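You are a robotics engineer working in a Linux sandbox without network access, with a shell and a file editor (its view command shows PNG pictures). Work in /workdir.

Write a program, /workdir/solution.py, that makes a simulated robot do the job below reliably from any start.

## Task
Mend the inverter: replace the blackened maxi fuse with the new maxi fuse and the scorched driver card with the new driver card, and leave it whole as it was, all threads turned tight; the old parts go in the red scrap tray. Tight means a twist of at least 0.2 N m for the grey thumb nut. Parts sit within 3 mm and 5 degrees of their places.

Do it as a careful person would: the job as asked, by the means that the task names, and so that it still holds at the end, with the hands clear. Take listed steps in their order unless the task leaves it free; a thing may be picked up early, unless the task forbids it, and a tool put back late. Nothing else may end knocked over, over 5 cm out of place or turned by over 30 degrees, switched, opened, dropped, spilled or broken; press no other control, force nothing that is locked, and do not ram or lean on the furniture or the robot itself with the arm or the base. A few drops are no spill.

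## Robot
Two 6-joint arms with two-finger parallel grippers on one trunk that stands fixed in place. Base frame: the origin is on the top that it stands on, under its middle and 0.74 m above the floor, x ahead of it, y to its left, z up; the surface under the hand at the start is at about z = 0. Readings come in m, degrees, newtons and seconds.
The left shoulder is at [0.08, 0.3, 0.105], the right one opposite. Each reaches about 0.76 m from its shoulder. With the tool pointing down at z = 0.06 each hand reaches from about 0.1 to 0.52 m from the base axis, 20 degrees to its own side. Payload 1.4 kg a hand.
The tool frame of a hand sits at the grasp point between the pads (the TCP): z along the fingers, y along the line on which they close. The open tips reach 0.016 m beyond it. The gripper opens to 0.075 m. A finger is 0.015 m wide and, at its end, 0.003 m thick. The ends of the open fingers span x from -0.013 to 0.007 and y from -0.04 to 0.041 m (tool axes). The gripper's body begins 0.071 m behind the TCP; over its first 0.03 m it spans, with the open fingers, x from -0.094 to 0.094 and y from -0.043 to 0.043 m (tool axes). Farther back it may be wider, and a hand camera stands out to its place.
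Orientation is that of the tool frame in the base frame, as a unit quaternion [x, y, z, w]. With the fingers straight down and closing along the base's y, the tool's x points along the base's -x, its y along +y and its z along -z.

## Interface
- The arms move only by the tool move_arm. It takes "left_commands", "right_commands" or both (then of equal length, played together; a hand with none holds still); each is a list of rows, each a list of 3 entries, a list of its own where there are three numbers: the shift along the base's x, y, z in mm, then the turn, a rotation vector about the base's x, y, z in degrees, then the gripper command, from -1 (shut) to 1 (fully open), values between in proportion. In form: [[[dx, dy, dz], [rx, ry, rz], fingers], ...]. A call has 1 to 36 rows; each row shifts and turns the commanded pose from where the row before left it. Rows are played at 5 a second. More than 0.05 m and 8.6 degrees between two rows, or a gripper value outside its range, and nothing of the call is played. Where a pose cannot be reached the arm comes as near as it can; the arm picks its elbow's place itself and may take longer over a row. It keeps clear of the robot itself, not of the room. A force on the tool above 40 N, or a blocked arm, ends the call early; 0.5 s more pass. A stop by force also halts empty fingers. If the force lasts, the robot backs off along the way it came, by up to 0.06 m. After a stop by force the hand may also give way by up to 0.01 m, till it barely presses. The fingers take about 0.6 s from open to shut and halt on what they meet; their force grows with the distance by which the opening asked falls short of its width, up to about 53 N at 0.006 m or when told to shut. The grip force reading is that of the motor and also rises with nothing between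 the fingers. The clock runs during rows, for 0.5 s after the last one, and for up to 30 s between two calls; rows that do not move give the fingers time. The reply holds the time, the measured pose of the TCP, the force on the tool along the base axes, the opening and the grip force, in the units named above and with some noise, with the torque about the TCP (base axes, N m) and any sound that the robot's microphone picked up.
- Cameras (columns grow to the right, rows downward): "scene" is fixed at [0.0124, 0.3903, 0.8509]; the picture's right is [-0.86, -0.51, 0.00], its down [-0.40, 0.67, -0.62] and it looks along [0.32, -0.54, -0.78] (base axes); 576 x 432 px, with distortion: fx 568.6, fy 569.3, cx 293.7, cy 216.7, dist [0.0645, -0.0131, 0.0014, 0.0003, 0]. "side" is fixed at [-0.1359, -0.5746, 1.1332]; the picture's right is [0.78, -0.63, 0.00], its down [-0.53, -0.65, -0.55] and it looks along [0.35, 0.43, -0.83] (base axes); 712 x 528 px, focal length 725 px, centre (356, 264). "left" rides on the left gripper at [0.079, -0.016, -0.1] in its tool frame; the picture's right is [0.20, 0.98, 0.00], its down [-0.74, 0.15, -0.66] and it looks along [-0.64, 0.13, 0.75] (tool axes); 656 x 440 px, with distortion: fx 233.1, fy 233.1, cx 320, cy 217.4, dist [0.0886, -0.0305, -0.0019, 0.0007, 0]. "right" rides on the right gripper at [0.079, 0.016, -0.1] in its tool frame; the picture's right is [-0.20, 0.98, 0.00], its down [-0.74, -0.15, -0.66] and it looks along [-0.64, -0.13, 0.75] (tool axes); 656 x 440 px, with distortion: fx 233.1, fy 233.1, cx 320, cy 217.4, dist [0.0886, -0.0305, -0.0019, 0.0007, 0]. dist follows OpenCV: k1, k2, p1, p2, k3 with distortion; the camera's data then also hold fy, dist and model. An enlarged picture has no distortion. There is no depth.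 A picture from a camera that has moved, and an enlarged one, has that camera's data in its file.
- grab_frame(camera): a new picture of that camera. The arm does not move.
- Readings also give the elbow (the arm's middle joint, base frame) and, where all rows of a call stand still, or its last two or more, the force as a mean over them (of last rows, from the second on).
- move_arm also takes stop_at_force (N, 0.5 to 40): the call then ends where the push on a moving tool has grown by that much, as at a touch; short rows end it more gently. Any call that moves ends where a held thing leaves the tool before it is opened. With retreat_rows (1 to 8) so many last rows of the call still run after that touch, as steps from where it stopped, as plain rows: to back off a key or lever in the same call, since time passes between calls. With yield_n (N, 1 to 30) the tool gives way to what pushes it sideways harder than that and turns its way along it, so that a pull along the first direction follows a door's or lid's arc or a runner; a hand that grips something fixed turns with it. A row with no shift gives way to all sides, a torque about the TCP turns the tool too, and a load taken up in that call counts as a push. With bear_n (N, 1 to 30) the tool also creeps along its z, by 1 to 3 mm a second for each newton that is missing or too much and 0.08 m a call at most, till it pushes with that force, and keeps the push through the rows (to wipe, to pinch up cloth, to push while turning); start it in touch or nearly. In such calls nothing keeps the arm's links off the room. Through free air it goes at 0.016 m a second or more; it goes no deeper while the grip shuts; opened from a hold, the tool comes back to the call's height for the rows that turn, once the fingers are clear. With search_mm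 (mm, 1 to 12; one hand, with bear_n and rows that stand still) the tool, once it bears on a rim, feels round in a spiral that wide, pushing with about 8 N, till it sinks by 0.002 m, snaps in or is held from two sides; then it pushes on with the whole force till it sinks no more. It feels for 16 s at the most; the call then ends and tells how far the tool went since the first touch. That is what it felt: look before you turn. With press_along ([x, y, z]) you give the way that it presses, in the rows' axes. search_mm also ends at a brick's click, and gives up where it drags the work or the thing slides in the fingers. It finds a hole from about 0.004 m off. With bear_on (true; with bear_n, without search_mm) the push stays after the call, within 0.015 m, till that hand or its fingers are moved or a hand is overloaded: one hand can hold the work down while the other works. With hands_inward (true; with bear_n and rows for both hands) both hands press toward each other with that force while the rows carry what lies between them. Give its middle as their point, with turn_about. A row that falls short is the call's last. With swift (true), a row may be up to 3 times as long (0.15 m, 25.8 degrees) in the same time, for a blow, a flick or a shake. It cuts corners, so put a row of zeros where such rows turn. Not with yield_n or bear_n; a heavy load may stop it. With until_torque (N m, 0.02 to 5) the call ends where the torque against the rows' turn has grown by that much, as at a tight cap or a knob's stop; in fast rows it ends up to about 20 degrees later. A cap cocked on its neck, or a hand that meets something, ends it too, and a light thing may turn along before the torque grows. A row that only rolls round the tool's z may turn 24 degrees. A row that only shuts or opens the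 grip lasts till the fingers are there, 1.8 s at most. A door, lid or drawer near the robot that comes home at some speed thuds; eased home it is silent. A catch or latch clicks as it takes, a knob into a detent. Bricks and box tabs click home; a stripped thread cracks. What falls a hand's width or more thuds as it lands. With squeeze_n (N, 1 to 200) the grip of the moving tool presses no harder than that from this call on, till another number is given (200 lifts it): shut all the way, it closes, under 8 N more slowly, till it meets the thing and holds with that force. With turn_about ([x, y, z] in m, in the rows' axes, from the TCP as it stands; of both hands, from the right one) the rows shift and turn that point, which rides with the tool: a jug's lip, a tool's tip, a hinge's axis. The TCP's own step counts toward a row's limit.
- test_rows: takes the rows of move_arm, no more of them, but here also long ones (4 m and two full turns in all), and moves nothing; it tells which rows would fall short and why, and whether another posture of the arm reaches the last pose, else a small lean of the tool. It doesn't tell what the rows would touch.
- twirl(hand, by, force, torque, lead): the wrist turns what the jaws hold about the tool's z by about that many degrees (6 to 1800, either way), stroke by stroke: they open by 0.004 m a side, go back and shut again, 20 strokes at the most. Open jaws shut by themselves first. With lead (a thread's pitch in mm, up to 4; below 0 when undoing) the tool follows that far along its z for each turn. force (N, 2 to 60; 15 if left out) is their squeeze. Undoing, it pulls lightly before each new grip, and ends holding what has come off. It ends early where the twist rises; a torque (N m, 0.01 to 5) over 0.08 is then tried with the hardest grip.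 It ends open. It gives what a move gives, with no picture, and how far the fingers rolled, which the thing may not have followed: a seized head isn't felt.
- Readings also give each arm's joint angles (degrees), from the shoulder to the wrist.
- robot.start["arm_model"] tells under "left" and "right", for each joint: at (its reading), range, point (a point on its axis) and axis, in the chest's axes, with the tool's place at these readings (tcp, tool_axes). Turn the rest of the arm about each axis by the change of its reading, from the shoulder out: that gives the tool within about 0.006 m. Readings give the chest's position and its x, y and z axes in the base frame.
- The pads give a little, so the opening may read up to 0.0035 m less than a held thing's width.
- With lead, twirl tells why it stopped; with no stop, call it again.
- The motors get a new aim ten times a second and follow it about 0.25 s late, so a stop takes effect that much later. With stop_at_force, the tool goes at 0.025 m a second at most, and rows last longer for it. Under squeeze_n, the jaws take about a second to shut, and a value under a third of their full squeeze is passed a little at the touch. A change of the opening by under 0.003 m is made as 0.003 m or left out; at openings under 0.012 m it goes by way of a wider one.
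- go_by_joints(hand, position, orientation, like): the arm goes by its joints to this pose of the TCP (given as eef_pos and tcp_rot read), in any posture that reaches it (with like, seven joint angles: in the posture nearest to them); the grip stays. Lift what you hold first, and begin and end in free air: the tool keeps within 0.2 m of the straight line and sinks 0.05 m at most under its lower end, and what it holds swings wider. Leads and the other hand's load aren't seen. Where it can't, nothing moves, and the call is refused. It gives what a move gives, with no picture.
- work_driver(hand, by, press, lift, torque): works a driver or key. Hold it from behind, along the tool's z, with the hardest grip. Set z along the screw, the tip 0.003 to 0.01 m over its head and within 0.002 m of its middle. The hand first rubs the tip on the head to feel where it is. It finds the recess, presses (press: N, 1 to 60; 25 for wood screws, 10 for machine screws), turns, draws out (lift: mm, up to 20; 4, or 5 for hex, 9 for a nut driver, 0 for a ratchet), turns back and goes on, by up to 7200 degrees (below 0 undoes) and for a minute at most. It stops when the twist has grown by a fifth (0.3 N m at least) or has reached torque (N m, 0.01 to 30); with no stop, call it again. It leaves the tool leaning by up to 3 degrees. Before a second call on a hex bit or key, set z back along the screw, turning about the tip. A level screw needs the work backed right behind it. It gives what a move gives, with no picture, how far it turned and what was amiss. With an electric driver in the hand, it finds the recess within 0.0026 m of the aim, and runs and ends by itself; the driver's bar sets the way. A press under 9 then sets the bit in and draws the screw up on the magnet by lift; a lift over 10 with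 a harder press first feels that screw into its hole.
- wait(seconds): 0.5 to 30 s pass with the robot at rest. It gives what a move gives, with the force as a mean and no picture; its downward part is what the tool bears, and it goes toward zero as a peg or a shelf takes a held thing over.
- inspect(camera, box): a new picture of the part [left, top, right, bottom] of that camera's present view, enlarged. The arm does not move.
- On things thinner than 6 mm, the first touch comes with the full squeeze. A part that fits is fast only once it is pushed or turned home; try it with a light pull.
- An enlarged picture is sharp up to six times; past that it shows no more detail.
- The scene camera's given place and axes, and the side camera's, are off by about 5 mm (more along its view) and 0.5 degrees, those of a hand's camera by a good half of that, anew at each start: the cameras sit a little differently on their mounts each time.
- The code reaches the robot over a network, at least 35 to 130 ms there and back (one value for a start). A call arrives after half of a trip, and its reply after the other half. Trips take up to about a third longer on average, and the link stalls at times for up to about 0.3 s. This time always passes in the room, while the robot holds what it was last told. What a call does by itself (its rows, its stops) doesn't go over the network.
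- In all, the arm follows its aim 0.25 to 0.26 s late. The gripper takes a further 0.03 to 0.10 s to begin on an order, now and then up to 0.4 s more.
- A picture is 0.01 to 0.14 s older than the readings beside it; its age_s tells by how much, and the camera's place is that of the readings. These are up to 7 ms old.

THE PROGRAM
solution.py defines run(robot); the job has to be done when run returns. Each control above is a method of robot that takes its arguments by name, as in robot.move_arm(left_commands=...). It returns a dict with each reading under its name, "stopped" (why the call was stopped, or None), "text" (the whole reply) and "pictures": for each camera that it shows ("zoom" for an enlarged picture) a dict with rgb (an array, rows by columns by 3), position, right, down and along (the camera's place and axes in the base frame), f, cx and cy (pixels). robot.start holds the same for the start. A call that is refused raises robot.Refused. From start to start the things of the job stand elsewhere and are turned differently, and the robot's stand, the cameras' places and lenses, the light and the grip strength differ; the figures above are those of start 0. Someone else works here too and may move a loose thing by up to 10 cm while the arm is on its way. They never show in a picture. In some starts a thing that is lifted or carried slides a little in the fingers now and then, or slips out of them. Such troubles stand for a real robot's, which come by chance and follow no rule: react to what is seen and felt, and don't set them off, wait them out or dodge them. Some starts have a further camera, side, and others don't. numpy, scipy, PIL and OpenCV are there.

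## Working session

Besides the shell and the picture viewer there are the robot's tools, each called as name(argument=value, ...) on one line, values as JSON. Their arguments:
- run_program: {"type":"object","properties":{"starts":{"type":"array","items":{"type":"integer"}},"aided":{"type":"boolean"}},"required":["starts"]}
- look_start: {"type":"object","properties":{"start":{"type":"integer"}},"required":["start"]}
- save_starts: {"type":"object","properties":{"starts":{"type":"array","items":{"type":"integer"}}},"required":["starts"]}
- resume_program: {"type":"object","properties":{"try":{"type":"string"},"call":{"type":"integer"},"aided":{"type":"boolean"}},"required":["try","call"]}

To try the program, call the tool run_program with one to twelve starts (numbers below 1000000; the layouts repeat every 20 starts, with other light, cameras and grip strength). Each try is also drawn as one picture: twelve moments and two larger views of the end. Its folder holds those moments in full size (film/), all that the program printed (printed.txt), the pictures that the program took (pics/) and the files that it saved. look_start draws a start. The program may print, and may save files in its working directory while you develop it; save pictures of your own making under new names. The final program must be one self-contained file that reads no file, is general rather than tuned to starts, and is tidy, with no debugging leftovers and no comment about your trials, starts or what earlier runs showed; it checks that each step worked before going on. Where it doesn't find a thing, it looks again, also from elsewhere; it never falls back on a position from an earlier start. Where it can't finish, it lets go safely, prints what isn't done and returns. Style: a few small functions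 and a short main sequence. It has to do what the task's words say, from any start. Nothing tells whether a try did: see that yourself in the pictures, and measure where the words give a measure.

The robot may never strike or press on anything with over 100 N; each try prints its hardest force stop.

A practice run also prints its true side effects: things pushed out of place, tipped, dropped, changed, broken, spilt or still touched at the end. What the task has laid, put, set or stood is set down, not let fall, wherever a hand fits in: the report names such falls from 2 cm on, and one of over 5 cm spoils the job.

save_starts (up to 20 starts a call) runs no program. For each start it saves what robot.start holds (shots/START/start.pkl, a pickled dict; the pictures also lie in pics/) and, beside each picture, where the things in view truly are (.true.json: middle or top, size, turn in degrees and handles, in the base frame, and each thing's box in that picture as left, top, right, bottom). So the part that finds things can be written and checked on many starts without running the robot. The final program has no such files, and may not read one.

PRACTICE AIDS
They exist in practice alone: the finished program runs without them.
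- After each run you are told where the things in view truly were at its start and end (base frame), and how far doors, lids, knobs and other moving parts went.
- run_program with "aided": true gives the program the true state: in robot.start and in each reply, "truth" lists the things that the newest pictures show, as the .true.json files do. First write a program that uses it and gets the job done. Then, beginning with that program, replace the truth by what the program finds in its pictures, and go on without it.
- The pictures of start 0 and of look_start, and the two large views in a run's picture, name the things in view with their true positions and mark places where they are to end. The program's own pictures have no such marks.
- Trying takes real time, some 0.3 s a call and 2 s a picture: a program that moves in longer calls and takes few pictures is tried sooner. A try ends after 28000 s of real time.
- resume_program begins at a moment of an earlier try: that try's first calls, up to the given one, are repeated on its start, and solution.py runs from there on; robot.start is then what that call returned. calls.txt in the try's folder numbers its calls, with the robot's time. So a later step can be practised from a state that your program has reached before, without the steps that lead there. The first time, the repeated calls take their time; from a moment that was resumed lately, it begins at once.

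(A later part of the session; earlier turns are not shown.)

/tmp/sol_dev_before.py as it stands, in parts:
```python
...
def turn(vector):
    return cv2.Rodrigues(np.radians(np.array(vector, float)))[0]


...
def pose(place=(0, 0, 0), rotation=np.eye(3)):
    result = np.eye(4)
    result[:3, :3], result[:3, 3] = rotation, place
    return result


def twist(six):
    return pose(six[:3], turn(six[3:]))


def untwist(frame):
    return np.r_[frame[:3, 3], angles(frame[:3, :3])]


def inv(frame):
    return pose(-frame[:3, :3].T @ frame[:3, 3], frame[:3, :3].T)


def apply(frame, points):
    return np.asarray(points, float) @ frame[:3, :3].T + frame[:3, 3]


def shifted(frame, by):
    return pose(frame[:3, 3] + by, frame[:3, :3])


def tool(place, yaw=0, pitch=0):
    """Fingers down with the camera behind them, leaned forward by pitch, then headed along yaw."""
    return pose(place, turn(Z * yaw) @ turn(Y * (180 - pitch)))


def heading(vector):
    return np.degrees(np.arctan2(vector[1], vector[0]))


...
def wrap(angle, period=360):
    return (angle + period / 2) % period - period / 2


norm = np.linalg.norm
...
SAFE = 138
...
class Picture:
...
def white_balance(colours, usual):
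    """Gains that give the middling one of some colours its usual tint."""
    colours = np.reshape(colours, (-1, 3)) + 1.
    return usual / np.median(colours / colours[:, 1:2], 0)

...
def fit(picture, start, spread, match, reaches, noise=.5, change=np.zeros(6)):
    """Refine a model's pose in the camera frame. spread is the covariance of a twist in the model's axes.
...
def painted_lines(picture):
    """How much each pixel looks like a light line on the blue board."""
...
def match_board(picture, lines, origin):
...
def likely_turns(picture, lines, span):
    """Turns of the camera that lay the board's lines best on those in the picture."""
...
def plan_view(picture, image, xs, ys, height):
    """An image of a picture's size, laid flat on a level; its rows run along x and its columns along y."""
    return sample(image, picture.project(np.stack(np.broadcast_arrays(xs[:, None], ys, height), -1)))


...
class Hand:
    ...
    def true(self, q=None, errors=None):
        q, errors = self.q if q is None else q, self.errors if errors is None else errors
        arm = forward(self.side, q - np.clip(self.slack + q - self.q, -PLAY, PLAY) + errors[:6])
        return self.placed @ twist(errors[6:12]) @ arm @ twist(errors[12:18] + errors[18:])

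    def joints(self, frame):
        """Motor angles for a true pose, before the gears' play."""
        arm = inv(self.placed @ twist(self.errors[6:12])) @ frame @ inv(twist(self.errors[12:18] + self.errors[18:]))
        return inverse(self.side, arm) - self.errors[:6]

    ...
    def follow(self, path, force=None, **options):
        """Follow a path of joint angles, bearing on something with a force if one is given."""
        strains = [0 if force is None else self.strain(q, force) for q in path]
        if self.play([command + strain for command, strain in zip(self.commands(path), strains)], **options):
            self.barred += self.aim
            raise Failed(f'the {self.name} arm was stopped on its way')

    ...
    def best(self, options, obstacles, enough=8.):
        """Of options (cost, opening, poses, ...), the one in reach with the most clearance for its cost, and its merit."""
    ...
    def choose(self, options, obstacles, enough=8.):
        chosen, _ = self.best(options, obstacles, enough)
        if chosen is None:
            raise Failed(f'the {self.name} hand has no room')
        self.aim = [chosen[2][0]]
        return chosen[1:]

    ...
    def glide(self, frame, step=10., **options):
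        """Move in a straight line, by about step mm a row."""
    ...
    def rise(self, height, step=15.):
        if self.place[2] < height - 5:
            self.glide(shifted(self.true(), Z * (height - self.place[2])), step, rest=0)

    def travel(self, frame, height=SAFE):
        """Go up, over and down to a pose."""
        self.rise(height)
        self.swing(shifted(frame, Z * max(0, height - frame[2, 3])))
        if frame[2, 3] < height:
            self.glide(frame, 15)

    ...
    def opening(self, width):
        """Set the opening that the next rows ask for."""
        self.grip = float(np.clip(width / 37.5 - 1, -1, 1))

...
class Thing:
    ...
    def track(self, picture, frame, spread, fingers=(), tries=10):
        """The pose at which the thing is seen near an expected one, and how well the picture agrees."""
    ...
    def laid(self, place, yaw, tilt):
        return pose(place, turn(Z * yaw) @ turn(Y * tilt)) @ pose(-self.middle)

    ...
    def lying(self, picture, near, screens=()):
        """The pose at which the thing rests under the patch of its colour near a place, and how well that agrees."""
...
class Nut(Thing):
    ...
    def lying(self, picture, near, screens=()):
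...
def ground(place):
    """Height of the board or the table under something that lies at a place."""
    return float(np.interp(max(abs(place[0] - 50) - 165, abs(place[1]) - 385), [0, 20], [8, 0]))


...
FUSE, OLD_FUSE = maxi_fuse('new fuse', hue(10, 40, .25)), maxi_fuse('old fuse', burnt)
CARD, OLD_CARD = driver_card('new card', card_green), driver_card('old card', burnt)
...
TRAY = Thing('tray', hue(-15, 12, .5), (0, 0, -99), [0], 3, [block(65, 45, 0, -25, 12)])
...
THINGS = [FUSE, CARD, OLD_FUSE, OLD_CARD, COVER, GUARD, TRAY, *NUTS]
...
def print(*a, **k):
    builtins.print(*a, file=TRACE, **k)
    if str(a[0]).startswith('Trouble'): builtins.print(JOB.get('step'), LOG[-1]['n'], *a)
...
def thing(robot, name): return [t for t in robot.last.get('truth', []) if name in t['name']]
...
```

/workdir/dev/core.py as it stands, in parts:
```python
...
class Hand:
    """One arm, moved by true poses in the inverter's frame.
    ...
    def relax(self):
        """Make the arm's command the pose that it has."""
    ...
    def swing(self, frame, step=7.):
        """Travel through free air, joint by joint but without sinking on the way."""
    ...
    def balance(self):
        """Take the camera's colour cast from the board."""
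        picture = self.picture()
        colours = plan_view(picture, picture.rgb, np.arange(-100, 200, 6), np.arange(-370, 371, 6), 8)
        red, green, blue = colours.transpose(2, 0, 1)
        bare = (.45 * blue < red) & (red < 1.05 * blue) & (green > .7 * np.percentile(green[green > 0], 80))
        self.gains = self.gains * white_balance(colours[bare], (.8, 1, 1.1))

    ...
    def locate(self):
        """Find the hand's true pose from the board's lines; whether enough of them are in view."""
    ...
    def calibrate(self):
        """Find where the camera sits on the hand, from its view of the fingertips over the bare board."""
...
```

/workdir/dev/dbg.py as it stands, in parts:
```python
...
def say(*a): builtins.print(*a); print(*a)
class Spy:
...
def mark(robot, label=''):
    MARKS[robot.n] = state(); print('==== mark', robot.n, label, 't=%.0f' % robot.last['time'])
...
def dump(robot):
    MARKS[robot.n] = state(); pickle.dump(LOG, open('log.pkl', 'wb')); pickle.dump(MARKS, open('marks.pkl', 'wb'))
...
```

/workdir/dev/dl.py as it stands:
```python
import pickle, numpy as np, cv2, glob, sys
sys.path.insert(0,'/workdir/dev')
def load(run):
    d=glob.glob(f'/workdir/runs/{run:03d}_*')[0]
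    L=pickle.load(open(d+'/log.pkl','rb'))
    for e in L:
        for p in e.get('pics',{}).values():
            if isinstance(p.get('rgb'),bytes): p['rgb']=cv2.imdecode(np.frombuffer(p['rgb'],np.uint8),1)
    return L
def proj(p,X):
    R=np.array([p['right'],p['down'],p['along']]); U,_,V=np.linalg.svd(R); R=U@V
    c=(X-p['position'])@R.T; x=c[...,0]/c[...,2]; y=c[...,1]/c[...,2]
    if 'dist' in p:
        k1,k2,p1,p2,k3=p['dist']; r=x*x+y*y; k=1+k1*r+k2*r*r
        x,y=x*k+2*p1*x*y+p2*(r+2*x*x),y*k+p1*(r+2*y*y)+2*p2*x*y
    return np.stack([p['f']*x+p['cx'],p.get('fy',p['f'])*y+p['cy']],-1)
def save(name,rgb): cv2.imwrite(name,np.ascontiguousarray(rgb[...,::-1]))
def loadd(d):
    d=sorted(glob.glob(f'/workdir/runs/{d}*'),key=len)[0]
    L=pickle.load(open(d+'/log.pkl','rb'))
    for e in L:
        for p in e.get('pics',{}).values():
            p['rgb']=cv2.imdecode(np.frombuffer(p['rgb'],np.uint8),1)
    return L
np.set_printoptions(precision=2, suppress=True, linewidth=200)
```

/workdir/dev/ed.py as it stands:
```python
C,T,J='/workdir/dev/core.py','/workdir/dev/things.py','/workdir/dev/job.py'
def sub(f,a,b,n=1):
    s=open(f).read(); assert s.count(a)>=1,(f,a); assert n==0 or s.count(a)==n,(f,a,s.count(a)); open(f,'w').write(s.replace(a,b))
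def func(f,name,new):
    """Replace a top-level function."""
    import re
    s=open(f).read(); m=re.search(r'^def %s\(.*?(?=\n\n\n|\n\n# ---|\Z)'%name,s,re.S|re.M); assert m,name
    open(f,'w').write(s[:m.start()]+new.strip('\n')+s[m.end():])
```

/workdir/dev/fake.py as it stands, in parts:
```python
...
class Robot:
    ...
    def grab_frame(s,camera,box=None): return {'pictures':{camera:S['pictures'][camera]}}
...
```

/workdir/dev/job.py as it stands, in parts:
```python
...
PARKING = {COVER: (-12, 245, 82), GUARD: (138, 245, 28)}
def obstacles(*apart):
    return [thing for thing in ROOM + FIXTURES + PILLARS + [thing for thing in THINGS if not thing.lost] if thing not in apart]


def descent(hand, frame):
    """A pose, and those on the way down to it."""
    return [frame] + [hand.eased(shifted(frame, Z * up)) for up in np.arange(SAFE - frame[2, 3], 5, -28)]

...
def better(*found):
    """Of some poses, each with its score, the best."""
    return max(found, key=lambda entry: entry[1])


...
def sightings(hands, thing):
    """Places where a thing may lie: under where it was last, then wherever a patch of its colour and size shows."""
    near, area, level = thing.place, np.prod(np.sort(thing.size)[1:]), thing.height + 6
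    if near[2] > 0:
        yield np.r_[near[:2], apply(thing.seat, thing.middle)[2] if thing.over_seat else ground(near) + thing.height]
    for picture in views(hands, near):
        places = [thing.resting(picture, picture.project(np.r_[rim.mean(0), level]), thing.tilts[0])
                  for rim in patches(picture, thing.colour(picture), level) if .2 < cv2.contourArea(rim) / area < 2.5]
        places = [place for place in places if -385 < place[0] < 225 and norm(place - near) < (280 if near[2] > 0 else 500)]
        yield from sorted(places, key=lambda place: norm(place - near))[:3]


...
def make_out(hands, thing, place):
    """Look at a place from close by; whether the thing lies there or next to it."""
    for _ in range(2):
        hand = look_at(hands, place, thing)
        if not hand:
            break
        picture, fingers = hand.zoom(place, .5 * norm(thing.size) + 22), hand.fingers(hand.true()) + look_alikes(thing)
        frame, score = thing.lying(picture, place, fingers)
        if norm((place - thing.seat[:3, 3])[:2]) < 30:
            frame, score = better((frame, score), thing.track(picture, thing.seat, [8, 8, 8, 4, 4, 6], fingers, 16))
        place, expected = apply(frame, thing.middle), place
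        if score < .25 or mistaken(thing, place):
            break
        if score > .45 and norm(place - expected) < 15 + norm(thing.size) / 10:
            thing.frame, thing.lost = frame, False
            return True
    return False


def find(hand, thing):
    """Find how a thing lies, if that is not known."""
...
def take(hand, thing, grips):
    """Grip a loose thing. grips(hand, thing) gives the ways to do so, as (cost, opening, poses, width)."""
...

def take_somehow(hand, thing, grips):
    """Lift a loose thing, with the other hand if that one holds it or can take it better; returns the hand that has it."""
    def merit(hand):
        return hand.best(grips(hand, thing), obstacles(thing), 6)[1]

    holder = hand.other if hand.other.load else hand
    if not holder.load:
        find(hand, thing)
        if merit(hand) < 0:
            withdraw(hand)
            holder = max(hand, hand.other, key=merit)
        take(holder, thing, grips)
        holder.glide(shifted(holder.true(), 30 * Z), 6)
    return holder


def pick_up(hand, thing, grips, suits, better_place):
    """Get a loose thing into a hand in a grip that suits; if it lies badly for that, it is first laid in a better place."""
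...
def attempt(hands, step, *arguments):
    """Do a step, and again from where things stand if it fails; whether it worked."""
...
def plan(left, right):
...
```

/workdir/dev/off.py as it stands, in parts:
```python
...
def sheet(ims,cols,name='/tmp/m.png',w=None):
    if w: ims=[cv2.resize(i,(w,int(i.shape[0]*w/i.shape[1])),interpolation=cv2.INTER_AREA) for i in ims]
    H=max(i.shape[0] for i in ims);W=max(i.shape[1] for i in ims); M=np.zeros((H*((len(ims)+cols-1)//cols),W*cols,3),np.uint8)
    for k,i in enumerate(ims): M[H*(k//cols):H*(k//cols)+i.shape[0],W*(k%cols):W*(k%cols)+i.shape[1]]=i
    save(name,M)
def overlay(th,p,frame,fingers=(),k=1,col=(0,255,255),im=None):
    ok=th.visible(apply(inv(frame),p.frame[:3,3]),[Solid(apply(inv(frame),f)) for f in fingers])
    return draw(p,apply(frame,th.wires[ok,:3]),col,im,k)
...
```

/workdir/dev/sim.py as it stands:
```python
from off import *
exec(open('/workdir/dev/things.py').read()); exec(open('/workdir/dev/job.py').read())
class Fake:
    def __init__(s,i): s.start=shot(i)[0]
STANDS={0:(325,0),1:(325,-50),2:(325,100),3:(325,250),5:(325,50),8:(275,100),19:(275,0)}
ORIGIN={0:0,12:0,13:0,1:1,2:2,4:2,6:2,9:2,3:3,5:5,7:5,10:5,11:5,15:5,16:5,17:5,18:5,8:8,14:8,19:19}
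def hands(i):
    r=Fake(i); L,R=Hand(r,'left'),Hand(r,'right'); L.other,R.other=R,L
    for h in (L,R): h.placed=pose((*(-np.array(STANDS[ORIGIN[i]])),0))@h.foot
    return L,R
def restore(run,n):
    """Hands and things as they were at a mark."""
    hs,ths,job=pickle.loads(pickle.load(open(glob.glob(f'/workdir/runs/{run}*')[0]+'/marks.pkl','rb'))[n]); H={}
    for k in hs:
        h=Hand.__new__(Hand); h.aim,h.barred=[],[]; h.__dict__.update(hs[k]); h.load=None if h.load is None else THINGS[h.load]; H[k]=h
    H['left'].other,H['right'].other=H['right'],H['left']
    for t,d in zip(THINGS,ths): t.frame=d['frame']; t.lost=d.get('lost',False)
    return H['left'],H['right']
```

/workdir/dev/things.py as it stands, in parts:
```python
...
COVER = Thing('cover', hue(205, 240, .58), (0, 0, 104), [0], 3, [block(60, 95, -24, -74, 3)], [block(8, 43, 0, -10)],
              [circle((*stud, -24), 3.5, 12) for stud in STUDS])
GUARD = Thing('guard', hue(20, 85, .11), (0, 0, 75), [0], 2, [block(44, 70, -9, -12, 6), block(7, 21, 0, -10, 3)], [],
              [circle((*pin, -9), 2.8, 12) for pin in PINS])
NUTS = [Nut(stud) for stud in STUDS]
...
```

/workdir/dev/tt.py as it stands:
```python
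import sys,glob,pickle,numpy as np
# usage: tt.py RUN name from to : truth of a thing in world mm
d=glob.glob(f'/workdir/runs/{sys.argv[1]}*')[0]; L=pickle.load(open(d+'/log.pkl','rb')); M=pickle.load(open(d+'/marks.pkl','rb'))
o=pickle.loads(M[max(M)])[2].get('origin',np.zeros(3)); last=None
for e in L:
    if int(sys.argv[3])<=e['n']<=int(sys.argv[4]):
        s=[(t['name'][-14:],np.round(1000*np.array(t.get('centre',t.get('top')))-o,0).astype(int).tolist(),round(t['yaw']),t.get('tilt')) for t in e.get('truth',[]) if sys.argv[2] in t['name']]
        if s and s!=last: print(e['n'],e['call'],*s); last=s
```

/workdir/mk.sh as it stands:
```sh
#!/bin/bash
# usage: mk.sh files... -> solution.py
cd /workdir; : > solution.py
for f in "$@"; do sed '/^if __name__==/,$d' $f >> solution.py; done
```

```bash
cd /workdir && export PYTHONPATH=$PYTHONPATH:/workdir/dev && cat dev/off.py | head -50; ls runs/040_start217/pics | grep png | awk -F_ '$1>505 && $1<600' | tr '\n' ' '; cat runs/040_start217/printed.txt; cat runs/040_start217/pics/535_zoom.json; sed -n 130,200p dev/core.py
```

```text
import sys; sys.path.insert(0,'/workdir/dev')
from core import *
from dl import loadd, save
import pickle, json, glob
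def shot(i):
    s=pickle.load(open(f'/workdir/shots/{i}/start.pkl','rb'))
    th={}
    for f in glob.glob(f'/workdir/shots/{i}/pics/*.true.json'):
        for t in json.load(open(f))['things']: th.setdefault(t['name'],t)
    return s,th
def pic(e,gains=None):
    cam,d=next(iter(e['pics'].items())); name=e['kw'].get('camera'); p=Picture(d,gains[name] if gains else e['hands'].get(name,{}).get('gains',1))
    if name in e['hands']: h=e['hands'][name]; p.frame=h['true']@h['mount']
    return p
def draw(p,pts,col=(0,255,0),im=None,k=1):
    im=cv2.resize(p.rgb.astype(np.uint8),None,fx=k,fy=k,interpolation=cv2.INTER_CUBIC) if im is None else im
    for x,y in (p.project(pts)+.5)*k-.5:
        if abs(x)<5000 and abs(y)<5000: cv2.circle(im,(int(round(x*16)),int(round(y*16))),12,col,-1,cv2.LINE_AA,4)
    return im
def sheet(ims,cols,name='/tmp/m.png',w=None):
    if w: ims=[cv2.resize(i,(w,int(i.shape[0]*w/i.shape[1])),interpolation=cv2.INTER_AREA) for i in ims]
    H=max(i.shape[0] for i in ims);W=max(i.shape[1] for i in ims); M=np.zeros((H*((len(ims)+cols-1)//cols),W*cols,3),np.uint8)
    for k,i in enumerate(ims): M[H*(k//cols):H*(k//cols)+i.shape[0],W*(k%cols):W*(k%cols)+i.shape[1]]=i
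    save(name,M)
def overlay(th,p,frame,fingers=(),k=1,col=(0,255,255),im=None):
    ok=th.visible(apply(inv(frame),p.frame[:3,3]),[Solid(apply(inv(frame),f)) for f in fingers])
    return draw(p,apply(frame,th.wires[ok,:3]),col,im,k)
def fingers_of(h): return [apply(h['true'],finger(h['width'],s,(16,8,-8,-30,-45))) for s in (-1,1)]
def crop(im,p,pt,half,k=1):
    c=(p.project(pt)*k).astype(int); im=np.pad(im,((half,half),(half,half),(0,0))); c=np.clip(c,0,p.size*k); return im[c[1]:c[1]+2*half,c[0]:c[0]+2*half].copy()
def gains_of(L):
    g={}
    for cam in ('left','right'):
        p=pic([e for e in L if e['call']=='grab_frame' and e['kw']['camera']==cam][0],{cam:1})
        c=plan_view(p,p.rgb,np.arange(-100,200,6),np.arange(-370,371,6),8); r,gr,b=c.transpose(2,0,1); g[cam]=white_balance(c[(.62*b<r)&(r<.97*b)&(gr>40)],(.8,1,1.1))
    return g
510_left.png 512_left.png 534_left.png 535_zoom.png 536_left.png 540_left.png 541_zoom.png 545_left.png 546_zoom.png 550_left.png 551_zoom.png 556_left.png 557_zoom.png 558_right.png 561_scene.png 564_left.png 565_zoom.png 566_side.png 569_left.png 570_left.png 572_left.png 573_left.png 575_left.png 576_left.png 579_left.png 580_zoom.png 584_right.png 585_right.png 589_left.png 590_zoom.png 594_left.png 595_zoom.png 598_left.png 599_left.png Trouble: the old fuse has slipped from the fingers.
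Trouble: the old fuse is not to be seen.
Trouble: the old fuse is not to be seen.
Trouble: the old fuse is not to be seen.
Trouble: the old fuse is not to be seen.
Trouble: the old fuse is not to be seen.
Trouble: the old fuse is not to be seen.
Trouble: the old fuse is not to be seen.
Not done: scrap the old fuse, fit the new fuse, scrap the old card, fit the new card, put the guard back, put the cover back, screw a nut on, screw a nut on, screw a nut on, screw a nut on.
{"position": [0.2415, 0.0433, 0.2148], "right": [-0.1436, 0.9895, -0.0178], "down": [0.7425, 0.1196, 0.6592], "along": [0.6544, 0.0815, -0.7518], "f": 1016.2, "cx": 323.8, "cy": 549.4, "age_s": 0.038}        k = 1 + k1 * r + k2 * r * r
        return np.stack([x * k + 2 * p1 * x * y + p2 * (r + 2 * x * x),
                         y * k + 2 * p2 * x * y + p1 * (r + 2 * y * y)], -1) * self.focal + self.centre

    def project(self, points):
        return self.pixels(apply(inv(self.frame), points))

    def inside(self, pixels, border=3):
        return ((pixels > border) & (pixels < self.size - 1 - border)).all(-1)

    def rays(self, pixels):
        flat = (np.reshape(pixels, (-1, 1, 2)).astype(float) - self.centre) / self.focal
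        flat = cv2.undistortPoints(flat, np.eye(3), self.dist)[:, 0]
        return np.c_[flat, np.ones(len(flat))]

    def on_level(self, pixels, height):
        rays = self.rays(pixels) @ self.frame[:3, :3].T
        return self.frame[:3, 3] + rays * ((height - self.frame[2, 3]) / rays[:, 2])[:, None]


def sample(image, pixels):
    if not pixels.size:
        return np.zeros(pixels.shape[:2] + image.shape[2:])
    return cv2.remap(image, np.float32(pixels), None, cv2.INTER_LINEAR)


def blur(image, sigma):
    return cv2.GaussianBlur(image, (0, 0), sigma)


def white_balance(colours, usual):
    """Gains that give the middling one of some colours its usual tint."""
    colours = np.reshape(colours, (-1, 3)) + 1.
    return usual / np.median(colours / colours[:, 1:2], 0)

# ---------------------------------------------------------------- fitting wire models to pictures


def line(start, end, step=2., trim=0.):
    """Points along a line, each with the line's direction."""
    start, end = np.array(start, float), np.array(end, float)
    length = norm(end - start)
    count = max(1, int((length - 2 * trim) / step))
    along = trim + (np.arange(count) + .5) * (length - 2 * trim) / count
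    return np.c_[start + along[:, None] * (end - start) / length, np.tile((end - start) / length, (count, 1))]


def rectangle(x0, x1, y0, y1, z, step=2., trim=0.):
    corners = [(x0, y0, z), (x1, y0, z), (x1, y1, z), (x0, y1, z)]
    return np.vstack([line(corners[k - 1], corners[k], step, trim) for k in range(4)])


def circle(centre, radius, count=24):
    angle = np.arange(count) * 2 * np.pi / count
    return np.c_[centre + radius * np.c_[np.cos(angle), np.sin(angle), 0 * angle],
                 -np.sin(angle), np.cos(angle), 0 * angle]


def outline(picture, view, wires):
    """Where the wires fall in the picture, their normals there, and which are in view."""
    local = apply(view, wires[:, :3])
    pixels = picture.pixels(local)
    along = picture.pixels(local + .3 * wires[:, 3:6] @ view[:3, :3].T) - pixels
    along /= norm(along, axis=1, keepdims=True) + 1e-9
    seen = picture.inside(pixels) & (local[:, 2] > 20) & (norm(local[:, :2], axis=1) < 1.7 * local[:, 2])
    return pixels, along[:, ::-1] * [-1, 1], seen


def peaks(profile, offsets, least):
    """Offset of each row's best peak, nearer ones preferred, and whether it is strong enough."""
    rows = np.arange(len(profile))
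```

```bash
cd /workdir && export PYTHONPATH=$PYTHONPATH:/workdir/dev && cat > /tmp/o217.py <<'EOF'
from sim import *
from PIL import Image
def load(run,name,gains=1):
    d=json.load(open(f'/workdir/runs/{run}/pics/{name}.json')); d['rgb']=np.array(Image.open(f'/workdir/runs/{run}/pics/{name}.png').convert('RGB')); return Picture(d,gains)
def fixed(run,full,zoom,origin):
    p=load(run,full); B=pose((*(-np.array(origin)),0)); p.frame=B@p.frame
    c=plan_view(p,p.rgb,np.arange(-100,200,6),np.arange(-370,371,6),8); red,green,blue=c.transpose(2,0,1)
    bare=(.45*blue<red)&(red<1.05*blue)&(green>.7*np.percentile(green[green>0],80)); g=white_balance(c[bare],(.8,1,1.1))
    p=load(run,full,g); p.frame=B@p.frame; lines=painted_lines(p); fits=[]
    for start in [np.eye(4)]+likely_turns(p,lines,8):
        f=p.frame@start
        ch,_,n=fit(p,np.eye(4),np.diag(np.r_[[10.]*3,[3.]*3]**2),match_board(p,lines,inv(f)),(8,5,3,2)); fits.append((n,f@inv(twist(ch))))
    n,f=max(fits,key=lambda e:e[0]); z=load(run,zoom,g); z.frame=f; p.frame=f
    return n,p,z,g
if __name__=='__main__':
    ims=[]
    for a,b in ((534,535),(540,541),(545,546),(550,551),(579,580)):
        n,p,z,g=fixed('040_start217',f'{a}_left',f'{b}_zoom',(325,50))
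        th=OLD_FUSE; place=apply(th.seat,th.middle)
        card=[apply(OLD_CARD.frame,s.points) for s in OLD_CARD.body]
        r=[th.lying(z,place,[]),th.track(z,th.seat,[8,8,8,4,4,6],[],16),th.track(z,th.seat,[8,8,8,4,4,6],card,16),th.track(z,shifted(th.seat,6*Z),[1,1,6,2,2,1],card,16)]
        print(a,n,g.round(2),*['%.2f %s'%(s,untwist(inv(th.seat)@f).round(1)) for f,s in r],sep='\n   ')
        ims+=[overlay(th,z,r[-1][0]),np.dstack([th.colour(z)*255]*3)]
    sheet(ims,4,w=400)
EOF
python3 /tmp/o217.py
```

```text
534
   191
   [0.99 1.   0.99]
   0.01 [-18.9 -57.2  30.4  18.9 -89.3  20.3]
   0.66 [ 1.8 -0.6  5.4  3.2  1.2 -0.3]
   0.31 [27.5 -9.7 17.7  1.9  3.6  1. ]
   0.69 [ 1.6 -0.6  5.6  3.3  0.9 -0.3]
540
   251
   [0.99 1.   0.99]
   0.15 [ 15.7 -33.3  30.   97.9 -51.7  95.6]
   0.19 [ 1.3 -1.9  7.3  2.2 -0.4 -1.6]
   0.33 [ 28.2 -11.8  13.7  -0.4   1.2  -0.6]
   0.47 [ 0.2 -1.1  8.7  1.1  2.3  0.5]
545
   174
   [0.99 1.   0.99]
   0.09 [ 16.8   5.6  30.3 -55.  -78.8 -54.8]
   0.32 [28.2 -4.4 16.1  1.7  5.4  1.1]
   0.32 [28.2 -4.4 16.1  1.7  5.4  1.1]
   0.74 [ 1.4 -0.7  6.1  2.7  0.9 -0.4]
550
   183
   [0.99 1.   0.99]
   0.13 [  1.8 -49.2  30.6 109.7 -27.9 110.5]
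   0.71 [ 1.6 -0.8  5.6  3.3  1.2 -0.3]
   0.71 [ 1.6 -0.8  5.6  3.3  1.2 -0.3]
   0.70 [ 1.5 -0.8  5.7  3.2  1.1 -0.3]
579
   161
   [0.99 1.   0.99]
   0.16 [ 10.8 -10.7  30.7 -59.6 -72.9 -59. ]
   0.00 [0. 0. 0. 0. 0. 0.]
   0.00 [0. 0. 0. 0. 0. 0.]
   0.00 [0. 0. 6. 0. 0. 0.]
```

View /tmp/m.png

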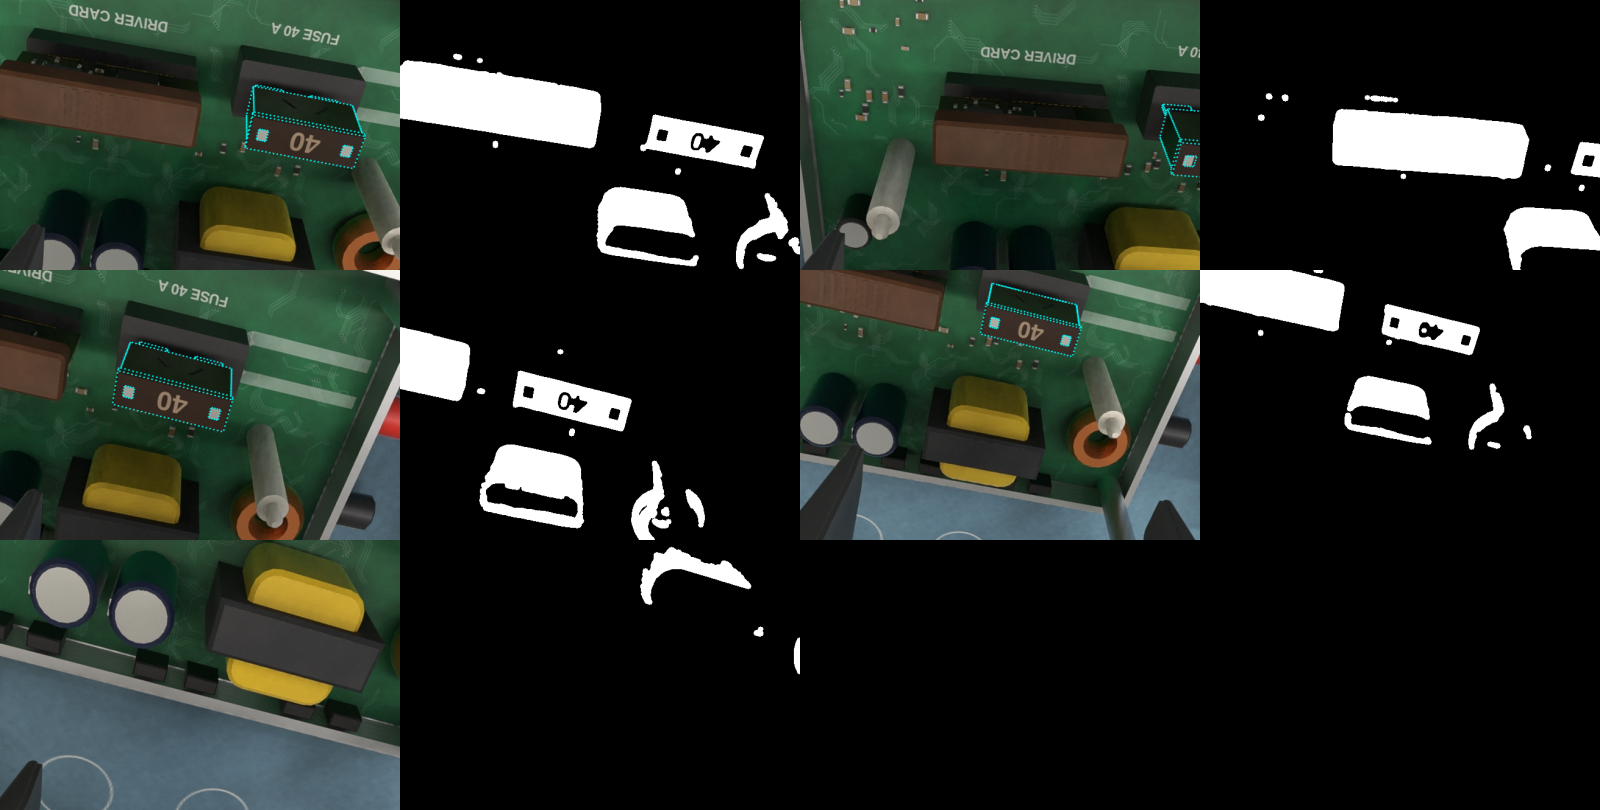

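```bash
cd /workdir && export PYTHONPATH=$PYTHONPATH:/workdir/dev && python3 - <<'EOF'
from ed import *
sub(J, """    if near[2] > 0:
        yield np.r_[near[:2], apply(thing.seat, thing.middle)[2] if thing.over_seat else ground(near) + thing.height]
""", """    if near[2] > 0:
        if norm((near - thing.seat[:3, 3])[:2]) < 45:
            yield apply(thing.seat, thing.middle)
        yield np.r_[near[:2], ground(near) + thing.height]
""")
sub(J, '''"""Places where a thing may lie: under where it was last, then wherever a patch of its colour and size shows."""''',
       '''"""Places where a thing may lie: by where it was last, then wherever a patch of its colour and size shows."""''')
sub(J, """            frame, score = better((frame, score), thing.track(picture, thing.seat, [8, 8, 8, 4, 4, 6], fingers, 16))
""", """            frame, score = better((frame, score), thing.track(picture, thing.seat, [8, 8, 8, 4, 4, 6], fingers, 16),
                                  thing.track(picture, shifted(thing.seat, 6 * Z), [2, 2, 6, 3, 3, 1], fingers, 8))
""")
sub(J, '''def take_somehow(hand, thing, grips):''', '''def drags(hand, thing):
    """Ways to drag a thing away from the arm's foot with the shut fingertips; the cheapest keep it off the board's edge."""
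    bearing = hand.bearing(thing.place)
    spot = thing.place + turn(Z * bearing) @ X * thing.size[1] / 6
    for aside, lean, roll in itertools.product((0, -35, 35, -70, 70), (10, 20, 30, 40), (-100, -75, -50, 50, 75, 100)):
        way = turn(Z * (bearing + aside)) @ X * 65
        touch = tool(spot, bearing, -lean) @ pose(rotation=turn(Z * roll)) @ pose((-3.5, 0, -16))
        cost = abs(aside) / 35 + lean / 20 + max(0, ground(spot + 1.3 * way) - ground(spot))
        yield cost, 4, [touch, shifted(touch, 22 * Z), *descent(hand, shifted(touch, way))], way


def draw_out(hand, thing):
    _, (touch, over, *_), way = hand.choose(drags(hand, thing), obstacles(thing))
    hand.opening(0)
    hand.travel(shifted(over, way))
    hand.glide(over, 6)
    hand.glide(shifted(touch, -2 * Z), 4)
    hand.follow([hand.joints(shifted(hand.true(), part * way)) for part in np.linspace(0, 1, 14)], -7 * Z)
    hand.rise(SAFE)
    thing.frame, thing.lost = shifted(thing.frame, way), True


def take_somehow(hand, thing, grips):''')
sub(J, """            holder = max(hand, hand.other, key=merit)
        take(holder, thing, grips)
""", """            holder = max(hand, hand.other, key=merit)
        for near in (hand, hand.other):
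            if norm((thing.place - near.placed[:3, 3])[:2]) < 135 and merit(holder) == -np.inf:
                draw_out(near, thing)
                holder = near
        take(holder, thing, grips)
""")
EOF
cat > /tmp/near4.py <<'EOF'
from sim import *
for lay in (13,19,4):
  L,R=hands(lay)
  for t in THINGS:
    if t in (TRAY,FUSE,CARD): t.lost=True
  B=R.base; part=CARD
  for d in (60,70,80,90,100,115,130):
    s=''
    for b in (-90,-60,-30,0,30,60,90,120):
        place=apply(B,(60+d*np.cos(np.radians(b)),-300+d*np.sin(np.radians(b)),0)); place[2]=ground(place)+part.height
        part.frame=part.laid(place,0,-80)
        o,m=R.best(drags(R,part),obstacles(part))
        s+=' %4.0f/%4.1f'%(wrap(heading(o[3])-b),m+o[0]) if o else '      .   '
    print(lay,d,s)
EOF
time python3 /tmp/near4.py
```

```text
13 60       .         .         .         .         .         .         .         .   
13 70       .       0/ 6.0  -35/ 6.0  -35/ 1.6      .       0/ 6.0    0/ 6.0    0/ 6.0
13 80    70/ 7.1    0/ 7.4  -35/ 7.4  -70/ 7.1   35/ 2.8    0/ 7.4    0/ 7.4    0/ 7.4
13 90   -35/ 7.5    0/ 7.5  -35/ 7.5  -70/ 7.5   35/ 7.5    0/ 7.5    0/ 7.5    0/ 7.5
13 100    35/ 7.9    0/ 8.0  -35/ 8.0  -70/ 8.0   35/ 8.0    0/ 8.0    0/ 8.0    0/ 8.0
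13 115     0/ 8.0    0/ 8.0    0/ 7.8    0/ 1.7   70/ 8.0    0/ 8.0    0/ 8.0    0/ 8.0
13 130     0/ 8.0    0/ 8.0    0/ 8.0    0/ 2.0   70/ 8.0    0/ 8.0    0/ 8.0    0/ 8.0
19 60       .         .         .         .         .         .         .         .   
19 70       .       0/ 6.0  -35/ 6.0      .         .      35/ 6.0    0/ 6.0    0/ 6.0
19 80   -70/ 7.1    0/ 7.4  -35/ 7.4      .         .      35/ 7.4    0/ 7.4    0/ 7.4
19 90   -35/ 7.5    0/ 7.5  -35/ 7.5    0/ 4.0   70/ 5.5   35/ 7.5    0/ 7.5    0/ 7.5
19 100    35/ 7.9    0/ 8.0    0/ 4.0    0/ 8.0   70/ 3.9   35/ 8.0    0/ 8.0    0/ 8.0
19 115     0/ 8.0    0/ 8.0    0/ 8.0    0/ 8.0  -35/ 8.0   35/ 8.0    0/ 8.0    0/ 8.0
19 130     0/ 8.0    0/ 8.0    0/ 8.0    0/ 8.0    0/ 8.0   35/ 8.0    0/ 8.0    0/ 8.0
4 60       .         .         .         .         .         .         .         .   
4 70       .         .       0/ 6.0  -35/ 6.0   35/ 1.6    0/ 6.0    0/ 6.0    0/ 6.0
4 80       .      70/ 3.7    0/ 7.4  -35/ 7.4   35/ 7.4    0/ 7.4    0/ 7.4    0/ 7.4
4 90       .      70/ 3.6    0/ 7.5  -35/ 7.5   35/ 7.5    0/ 7.5    0/ 7.5    0/ 7.5
4 100       .      70/ 8.0    0/ 8.0  -35/ 8.0   35/ 8.0    0/ 8.0    0/ 8.0    0/ 8.0
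4 115       .      35/ 8.0    0/ 8.0  -35/ 8.0   70/ 8.0    0/ 8.0    0/ 8.0    0/ 8.0
4 130       .      35/ 8.0    0/ 8.0    0/ 8.0   70/ 8.0    0/ 8.0    0/ 8.0    0/ 8.0
real	4m48.909s
user	4m47.948s
sys	0m0.090s
```

```bash
cd /workdir && cat > dev/r_t213.py <<'EOF'
def run(robot):
    robot = Spy(robot)
    try:
        robot.start = dict(robot.start); pics = {}
        for c in ('left', 'right', 'scene'): pics[c] = robot._r.grab_frame(camera=c)['pictures'][c]
        robot.start['pictures'] = pics
        L, R = Hand(robot, 'left'), Hand(robot, 'right'); L.other, R.other = R, L; plan(L, R); JOB['step'] = 11; JOB['v'] = 2
        JOB['origin'] = np.array([325., 0, 0])
        R.relax(); L.relax()
        for h in (L, R): h.placed = pose((-325, 0, 0)) @ h.foot
        hand = R
        for x, yaw in ((-20, 0), (30, 30), (-50, -30), (60, -30)):
            hand.travel(tool((x, -470, 135), yaw))
            if hand.calibrate(): break
        hand.opening(75)
        for x, yaw in ((0, 10), (40, 30), (60, -20)):
            hand.swing(tool((x, -240, 150), yaw)); hand.balance()
            if hand.locate(): break
        for t in (COVER, GUARD): t.frame = pose(PARKING[t])
        for t in (*NUTS, OLD_FUSE, OLD_CARD): t.lost = True
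        FUSE.frame, FUSE.lost = FUSE.seat, False
        find(R, TRAY)
        mark(robot, 'test')
        say(attempt((L, R), pick_up, R, CARD, pinches, ready_to_pass, part_place), robot.n)
    except Exception as ex:
        print(traceback.format_exc()); say('FAILED', robot.n, repr(ex)[:200])
    finally: JOB['time'] = robot.last['time']; dump(robot)
EOF
./mk.sh dev/core.py dev/things.py dev/job.py dev/dbg.py dev/r_t213.py; sed -n 730,742p runs/040_start213/calls.txt
```

```text
(no output)
```

resume_program(try="040_start213", call=731, aided=true)

```text
refused: call: 1 to 728 in that try
```

```bash
cd /workdir && sed -n 660,690p runs/040_start213/calls.txt | tr '\n' ';'
```

```text
660 1020.7 s move_arm;661 1022.5 s move_arm;662 1023.6 s move_arm;663 1024.5 s go_by_joints;664 1025.3 s go_by_joints;665 1026.3 s move_arm;666 1028.6 s move_arm;667 1030.3 s move_arm;668 1032.0 s move_arm;669 1032.1 s grab_frame;670 1032.3 s inspect;671 1032.4 s grab_frame;672 1033.8 s move_arm;673 1036.1 s move_arm;674 1037.7 s move_arm;675 1037.9 s grab_frame;676 1038.0 s inspect;677 1040.3 s move_arm;678 1042.4 s move_arm;679 1044.4 s go_by_joints;680 1045.2 s go_by_joints;681 1047.4 s move_arm;682 1049.5 s move_arm;683 1049.6 s grab_frame;684 1049.8 s inspect;685 1052.5 s move_arm;686 1054.3 s move_arm;687 1056.3 s go_by_joints;688 1057.2 s go_by_joints;689 1059.4 s move_arm;690 1061.4 s move_arm;
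```

resume_program(try="040_start213", call=728, aided=true)

```text
start 213: the program ran to its end; ended at 1487 s after 221 calls; force stops 0; side effects: none; picture: runs/043_start213/film.png
truly, at the start (base frame, m): inverter guard middle [0.325, 0.0, 0.069], turned -90.0 degrees; inverter cover middle [0.325, 0.0, 0.067], turned -90.0 degrees; new maxi fuse middle [0.141, -0.161, 0.005], turned -22.0 degrees; new driver card middle [0.199, -0.272, 0.008], turned -100.0 degrees; grey thumb nut middle [0.274, 0.086, 0.088], turned -90.0 degrees; grey thumb nut middle [0.376, 0.086, 0.088], turned -90.0 degrees; grey thumb nut middle [0.273, -0.086, 0.088], turned -90.0 degrees; grey thumb nut middle [0.376, -0.086, 0.088], turned -90.0 degrees; inv scrap top [0.367, -0.193, 0.012], turned 152.0 degrees; red scrap tray middle [0.367, -0.193, 0.021], turned 152.0 degrees; inverter chassis middle [0.325, 0.006, 0.048], turned -90.0 degrees; repair kit board middle [0.375, 0.0, 0.011], turned -90.0 degrees; inverter leaflet middle [0.643, 0.0, 0.133], turned -90.0 degrees
truly, at the end (base frame, m): inverter guard middle [0.46, 0.245, 0.022], turned -90.0 degrees; inverter cover middle [0.31, 0.246, 0.045], turned -90.0 degrees; new maxi fuse middle [0.301, 0.03, 0.038], turned -90.0 degrees; new driver card middle [0.172, -0.367, 0.004], turned -86.0 degrees; grey thumb nut middle [0.44, 0.086, 0.017], turned -108.0 degrees; grey thumb nut middle [0.476, 0.055, 0.017], turned -176.0 degrees; grey thumb nut middle [0.443, -0.083, 0.017], turned -140.0 degrees; grey thumb nut middle [0.444, -0.026, 0.017], turned -115.0 degrees; blackened maxi fuse middle [0.397, -0.202, 0.017], turned -112.0 degrees; scorched driver card middle [0.347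, -0.191, 0.016], turned -177.0 degrees; inv scrap top [0.367, -0.193, 0.012], turned 152.0 degrees; red scrap tray middle [0.367, -0.193, 0.021], turned 152.0 degrees; inverter chassis middle [0.325, 0.006, 0.048], turned -90.0 degrees; repair kit board middle [0.375, 0.0, 0.011], turned -90.0 degrees
11 59 Trouble: the right hand has no room.
11 83 Trouble: the right hand has no room.
11 107 Trouble: the right hand has no room.
11 131 Trouble: the right hand has no room.
11 154 Trouble: the right hand has no room.
11 174 Trouble: the right hand has no room.
11 194 Trouble: the right hand has no room.
11 215 Trouble: the right hand has no room.
False 218
```

```bash
cd /workdir; grep -v '^[0-9]* fix' runs/043_start213/trace.txt | sed -n 10,60p | cut -c1-200; python3 dev/tt.py 043_start213 "new driver" 25 220 | cut -c1-150 | uniq -f1 | head -30
```

```text
22 travel r p[-116.6 -442.4  152.7] e[-1.3 -2.4  2.7][-0.8  0.6 -0.4] F [ 4.  -2.5  3.5] lag [-0.4 -1.   1.4 -1.  -0.6 -0.8] w 75.0 0.2
chose gap 20.0 cost 18.6 75 yaw -4 pitch 0 [  9.1  35.4 112.9] 
24 travel l p[  9.4  38.2 112.2] e[ 0.3  2.7 -0.7][ 0.1 -0.1  0.1] F [-1.4 -0.4  1.4] lag [-0.1  1.2 -0.1 -0.2  0.4  0.7] w 74.7 0.0
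26 seen new card 0.12 [  63.5   89.4   14.7 -119.8   -3.5  133.8] change [70.3 54.3 16. ] [-119.8   -3.5  133.8]
28 travel l p[-60.8 299.  151.5] e[-0.8 -1.   1.5][-0.2 -0.1  0.4] F [ 3.7 -0.7  3.5] lag [-0.4 -0.6  0.8 -0.8 -0.4 -1.1] w 74.7 0.2
chose gap 20.0 cost 18.6 75 yaw -3 pitch 0 [ -8.   58.4 112.9] 
31 travel l p[ -8.1  59.7 111.9] e[-0.1  1.4 -1. ][-0.1  0.1  0.1] F [ 1.2 -2.3  2. ] lag [-0.2  1.1  0.  -0.2 -0.5  0.7] w 74.7 0.1
33 seen new card 0.20 [ -10.5   20.1   17.3  108.6   -2.9 -143.5] change [ 12.8 -38.6  16. ] [ 108.6   -2.9 -143.5]
35 travel l p[-60.8 301.9 152.3] e[-0.8  1.9  2.3][0.4 0.2 0.4] F [ 3.8 -2.1  3.9] lag [-0.1 -0.9  1.3 -1.2  0.2 -0.6] w 74.7 0.0
chose gap 20.0 cost 5.5 75 yaw -0 pitch 0 [-100. -240.  138.] 
36 travel r p[-100.4 -240.4  138.5] e[-0.4 -0.4  0.5][ 0.2 -0.  -0.1] F [ 4.6 -0.6  2.1] lag [ 0.6 -0.6  0.7  0.4 -0.5  0.7] w 75.0 0.0
chose gap 19.8 cost 8.3 75 yaw 9 pitch 0 [-142.1 -374.1   74.9] 
40 travel r p[-142.5 -374.    75.6] e[-0.5  0.1  0.6][ 0.1  0.1 -0.1] F [-0.7 -0.7  3.5] lag [ 0.5  0.8  0.8 -0.8 -0.5  0.6] w 75.0 0.1
42 seen new card 0.75 [-199.3 -350.2    7.6    4.1  -80.3    6.1] change [ 1.3 -0.1 16. ] [  4.1 -80.3   6.1]
44 travel r p[-117.1 -438.5  148. ] e[-1.8  1.5 -2. ][0.4 0.5 0.2] F [-2.8  3.2 -3.7] lag [-0.4  0.8 -1.1 -0.7  0.5  0.8] w 75.0 0.0
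chose gap 8.0 cost 2.0 4 yaw 17 pitch -13 [-168.6 -354.2   19.2] (array([ 26.7, -59.3,   0. ]),)
46 travel r p[-143.  -414.3   40.4] e[-1.1 -0.8 -0.8][ 0.  -0.1 -0.1] F [-0.4  1.6  2. ] lag [-0.   0.8  0.4 -0.3 -0.6 -0.4] w 0.0 43.3
47 glide r p[-169.4 -355.2   41.2] e[-0.9 -1.   0.1][-0.3  0.6  0.1] F [ 3.3 -2.7 -0.1] lag [ 0.3 -1.2  0.7  0.4 -1.1  0.5] w 0.0 43.3
48 glide r p[-171.1 -354.2   20.5] e[-2.5  0.1  3.3][0.2 1.  0. ] F [0.2 0.9 7.3] lag [-0.1  0.6  1.1 -1.8 -0.8 -0.4] w 0.0 43.9
50 glide r p[-152.2 -399.5  135.9] e[-1.4  0.2 -2.1][0.5 0.2 0. ] F [-3.   0.4 -2.6] lag [ 0.8 -0.9 -1.1  0.7  0.8  1.1] w 0.0 43.7
chose gap 20.0 cost 3.1 75 yaw 35 pitch 0 [-156.9 -407.7   74.9] 
52 travel r p[-156.4 -407.6   72.8] e[ 0.6  0.  -2.1][ 0.3  0.3 -0.1] F [-1.4 -0.8  2.4] lag [ 0.3  0.2  0.5 -0.1  0.7  0.5] w 75.0 0.1
54 seen new card 0.70 [-198.  -354.6    7.6    4.   -80.4    5.6] change [-25.4  54.8  16. ] [  4.  -80.4   5.6]
chose gap 20.0 cost 8.3 75 yaw 27 pitch 0 [-140.2 -379.8   74.9] 
57 travel r p[-140.2 -380.2   72.7] e[ 0.1 -0.3 -2.2][0.2 0.4 0.1] F [-0.5 -0.7  1.5] lag [ 0.6  0.2  0.4 -0.1 -0.2  0.9] w 75.0 0.0
59 seen new card 0.74 [-197.6 -353.6    7.6    4.2  -80.4    5.2] change [ 0.4  1.  16. ] [  4.2 -80.4   5.2]
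Trouble: the right hand has no room.
62 glide r p[-138.4 -380.9  134.8] e[ 1.5 -0.9 -3.2][-0.1 -0.1  0. ] F [-3.   1.6 -3.3] lag [ 0.2  0.7 -1.3  1.5  0.   0.1] w 75.0 0.0
chose gap 20.0 cost 8.3 75 yaw 28 pitch 0 [-139.5 -378.4   74.9] 
64 travel r p[-140.2 -376.9   74.6] e[-0.7  1.5 -0.3][ 0.2  0.4 -0.1] F [-2.3 -1.6  2.6] lag [ 0.1  0.5  0.7 -0.7  0.7  0.2] w 75.0 0.0
66 seen new card 0.73 [-197.4 -354.1    7.6    4.3  -80.4    5.3] change [ 0.2 -0.4 16. ] [  4.3 -80.4   5.3]
68 travel r p[-117.3 -439.5  147.5] e[-2.1  0.5 -2.5][ 0.5  0.7 -0. ] F [-3.   4.  -4.2] lag [-0.1  0.5 -1.1 -0.6  0.5  0.8] w 75.0 0.1
chose gap 8.0 cost 2.0 4 yaw 16 pitch -13 [-166.8 -358.5   19.2] (array([ 25.2, -59.9,   0. ]),)
70 travel r p[-143.9 -419.    41.1] e[-2.3 -0.6 -0.1][-0.1  0.1 -0.1] F [1.2 0.6 3.5] lag [ 0.   1.   0.3 -0.5 -0.8 -0.4] w 0.0 44.8
71 glide r p[-167.9 -358.9   42.1] e[-1.1 -0.3  0.9][-0.1  0.3 -0.1] F [ 3.9 -3.4 -0.3] lag [ 0.5 -0.8  0.7  0.2 -0.8  0.6] w 0.0 44.8
72 glide r p[-169.2 -358.    20. ] e[-2.4  0.6  2.8][ 0.2  1.1 -0.2] F [-1.3 -1.6  5.3] lag [ 0.4  0.5  1.1 -1.7 -0.7  0.2] w 0.0 44.0
74 glide r p[-149.5 -402.8  136.7] e[ 0.1  0.7 -1.3][0.5 0.1 0.1] F [-1.5 -0.3 -2.2] lag [ 0.5 -1.  -0.8  0.6  1.   0.9] w 0.0 44.1
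chose gap 20.0 cost 3.1 75 yaw 34 pitch 0 [-156.5 -412.2   74.9] 
76 travel r p[-156.7 -412.1   74.9] e[-0.2  0.1 -0. ][0.2 0.1 0.3] F [-2.6 -1.6  2.9] lag [ 0.5  0.7  0.7 -0.7  0.7 -0.1] w 75.0 0.0
78 seen new card 0.69 [-194.7 -356.2    8.3    4.1  -77.8    4.3] change [-22.6  57.5  16. ] [  4.1 -77.8   4.3]
chose gap 20.0 cost 8.3 75 yaw 28 pitch 0 [-136.9 -381.5   74.9] 
81 travel r p[-136.7 -382.    74.6] e[ 0.2 -0.5 -0.3][ 0.2  0.2 -0. ] F [1.4 1.8 2.6] lag [-0.2  0.5  0.8 -0.5  0.7 -0.4] w 75.0 0.1
83 seen new card 0.74 [-195.8 -357.7    7.5    3.5  -80.6    4.6] change [-1.  -1.5 16. ] [  3.5 -80.6   4.6]
Trouble: the right hand has no room.
86 glide r p[-134.2 -383.2  134.9] e[ 2.7 -1.  -3.1][-0.1 -0.3  0. ] F [-2.9  3.3 -3.1] lag [-0.1  0.6 -1.2  1.7  0.1 -0.1] w 75.0 0.0
chose gap 20.0 cost 8.2 75 yaw 27 pitch 0 [-138.4 -383.8   74.9] 
88 travel r p[-139.  -383.8   75.2] e[-0.6  0.   0.3][ 0.1  0.3 -0.2] F [-1.2 -1.2  2.1] lag [ 0.4  0.6  0.8 -0.8  0.6  0.5] w 75.0 0.0
90 seen new card 0.74 [-195.6 -357.9    7.5    3.5  -80.6    4.7] change [ 0.2 -0.3 16. ] [  3.5 -80.6   4.7]
92 travel r p[-116.9 -439.2  148.2] e[-1.7  0.8 -1.8][0.5 0.6 0.3] F [-2.   2.9 -3.7] lag [-0.2  0.5 -0.9 -0.8 -0.6  1. ] w 75.0 0.0
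chose gap 8.0 cost 1.0 4 yaw 15 pitch -13 [-165.2 -363.1   19.2] (array([ 54.2, -36. ,   0. ]),)
94 travel r p[-112.3 -400.1   41.5] e[-1.3 -1.1  0.4][0.1 0.3 0.1] F [0.6 0.9 3.3] lag [-0.1  0.7  0.7 -0.8 -0.8 -0.3] w 0.0 44.5
25 grab_frame ('ew driver card', [-178, -348, 4], -83, 80)
49 move_arm ('ew driver card', [-176, -352, 4], -84, 80)
73 move_arm ('ew driver card', [-174, -356, 4], -84, 80)
97 move_arm ('ew driver card', [-171, -357, 4], -84, 80)
121 move_arm ('ew driver card', [-167, -359, 4], -86, 80)
145 move_arm ('ew driver card', [-164, -361, 4], -86, 80)
165 move_arm ('ew driver card', [-160, -363, 4], -86, 80)
185 move_arm ('ew driver card', [-157, -364, 4], -86, 80)
205 move_arm ('ew driver card', [-153, -367, 4], -86, 80)
```

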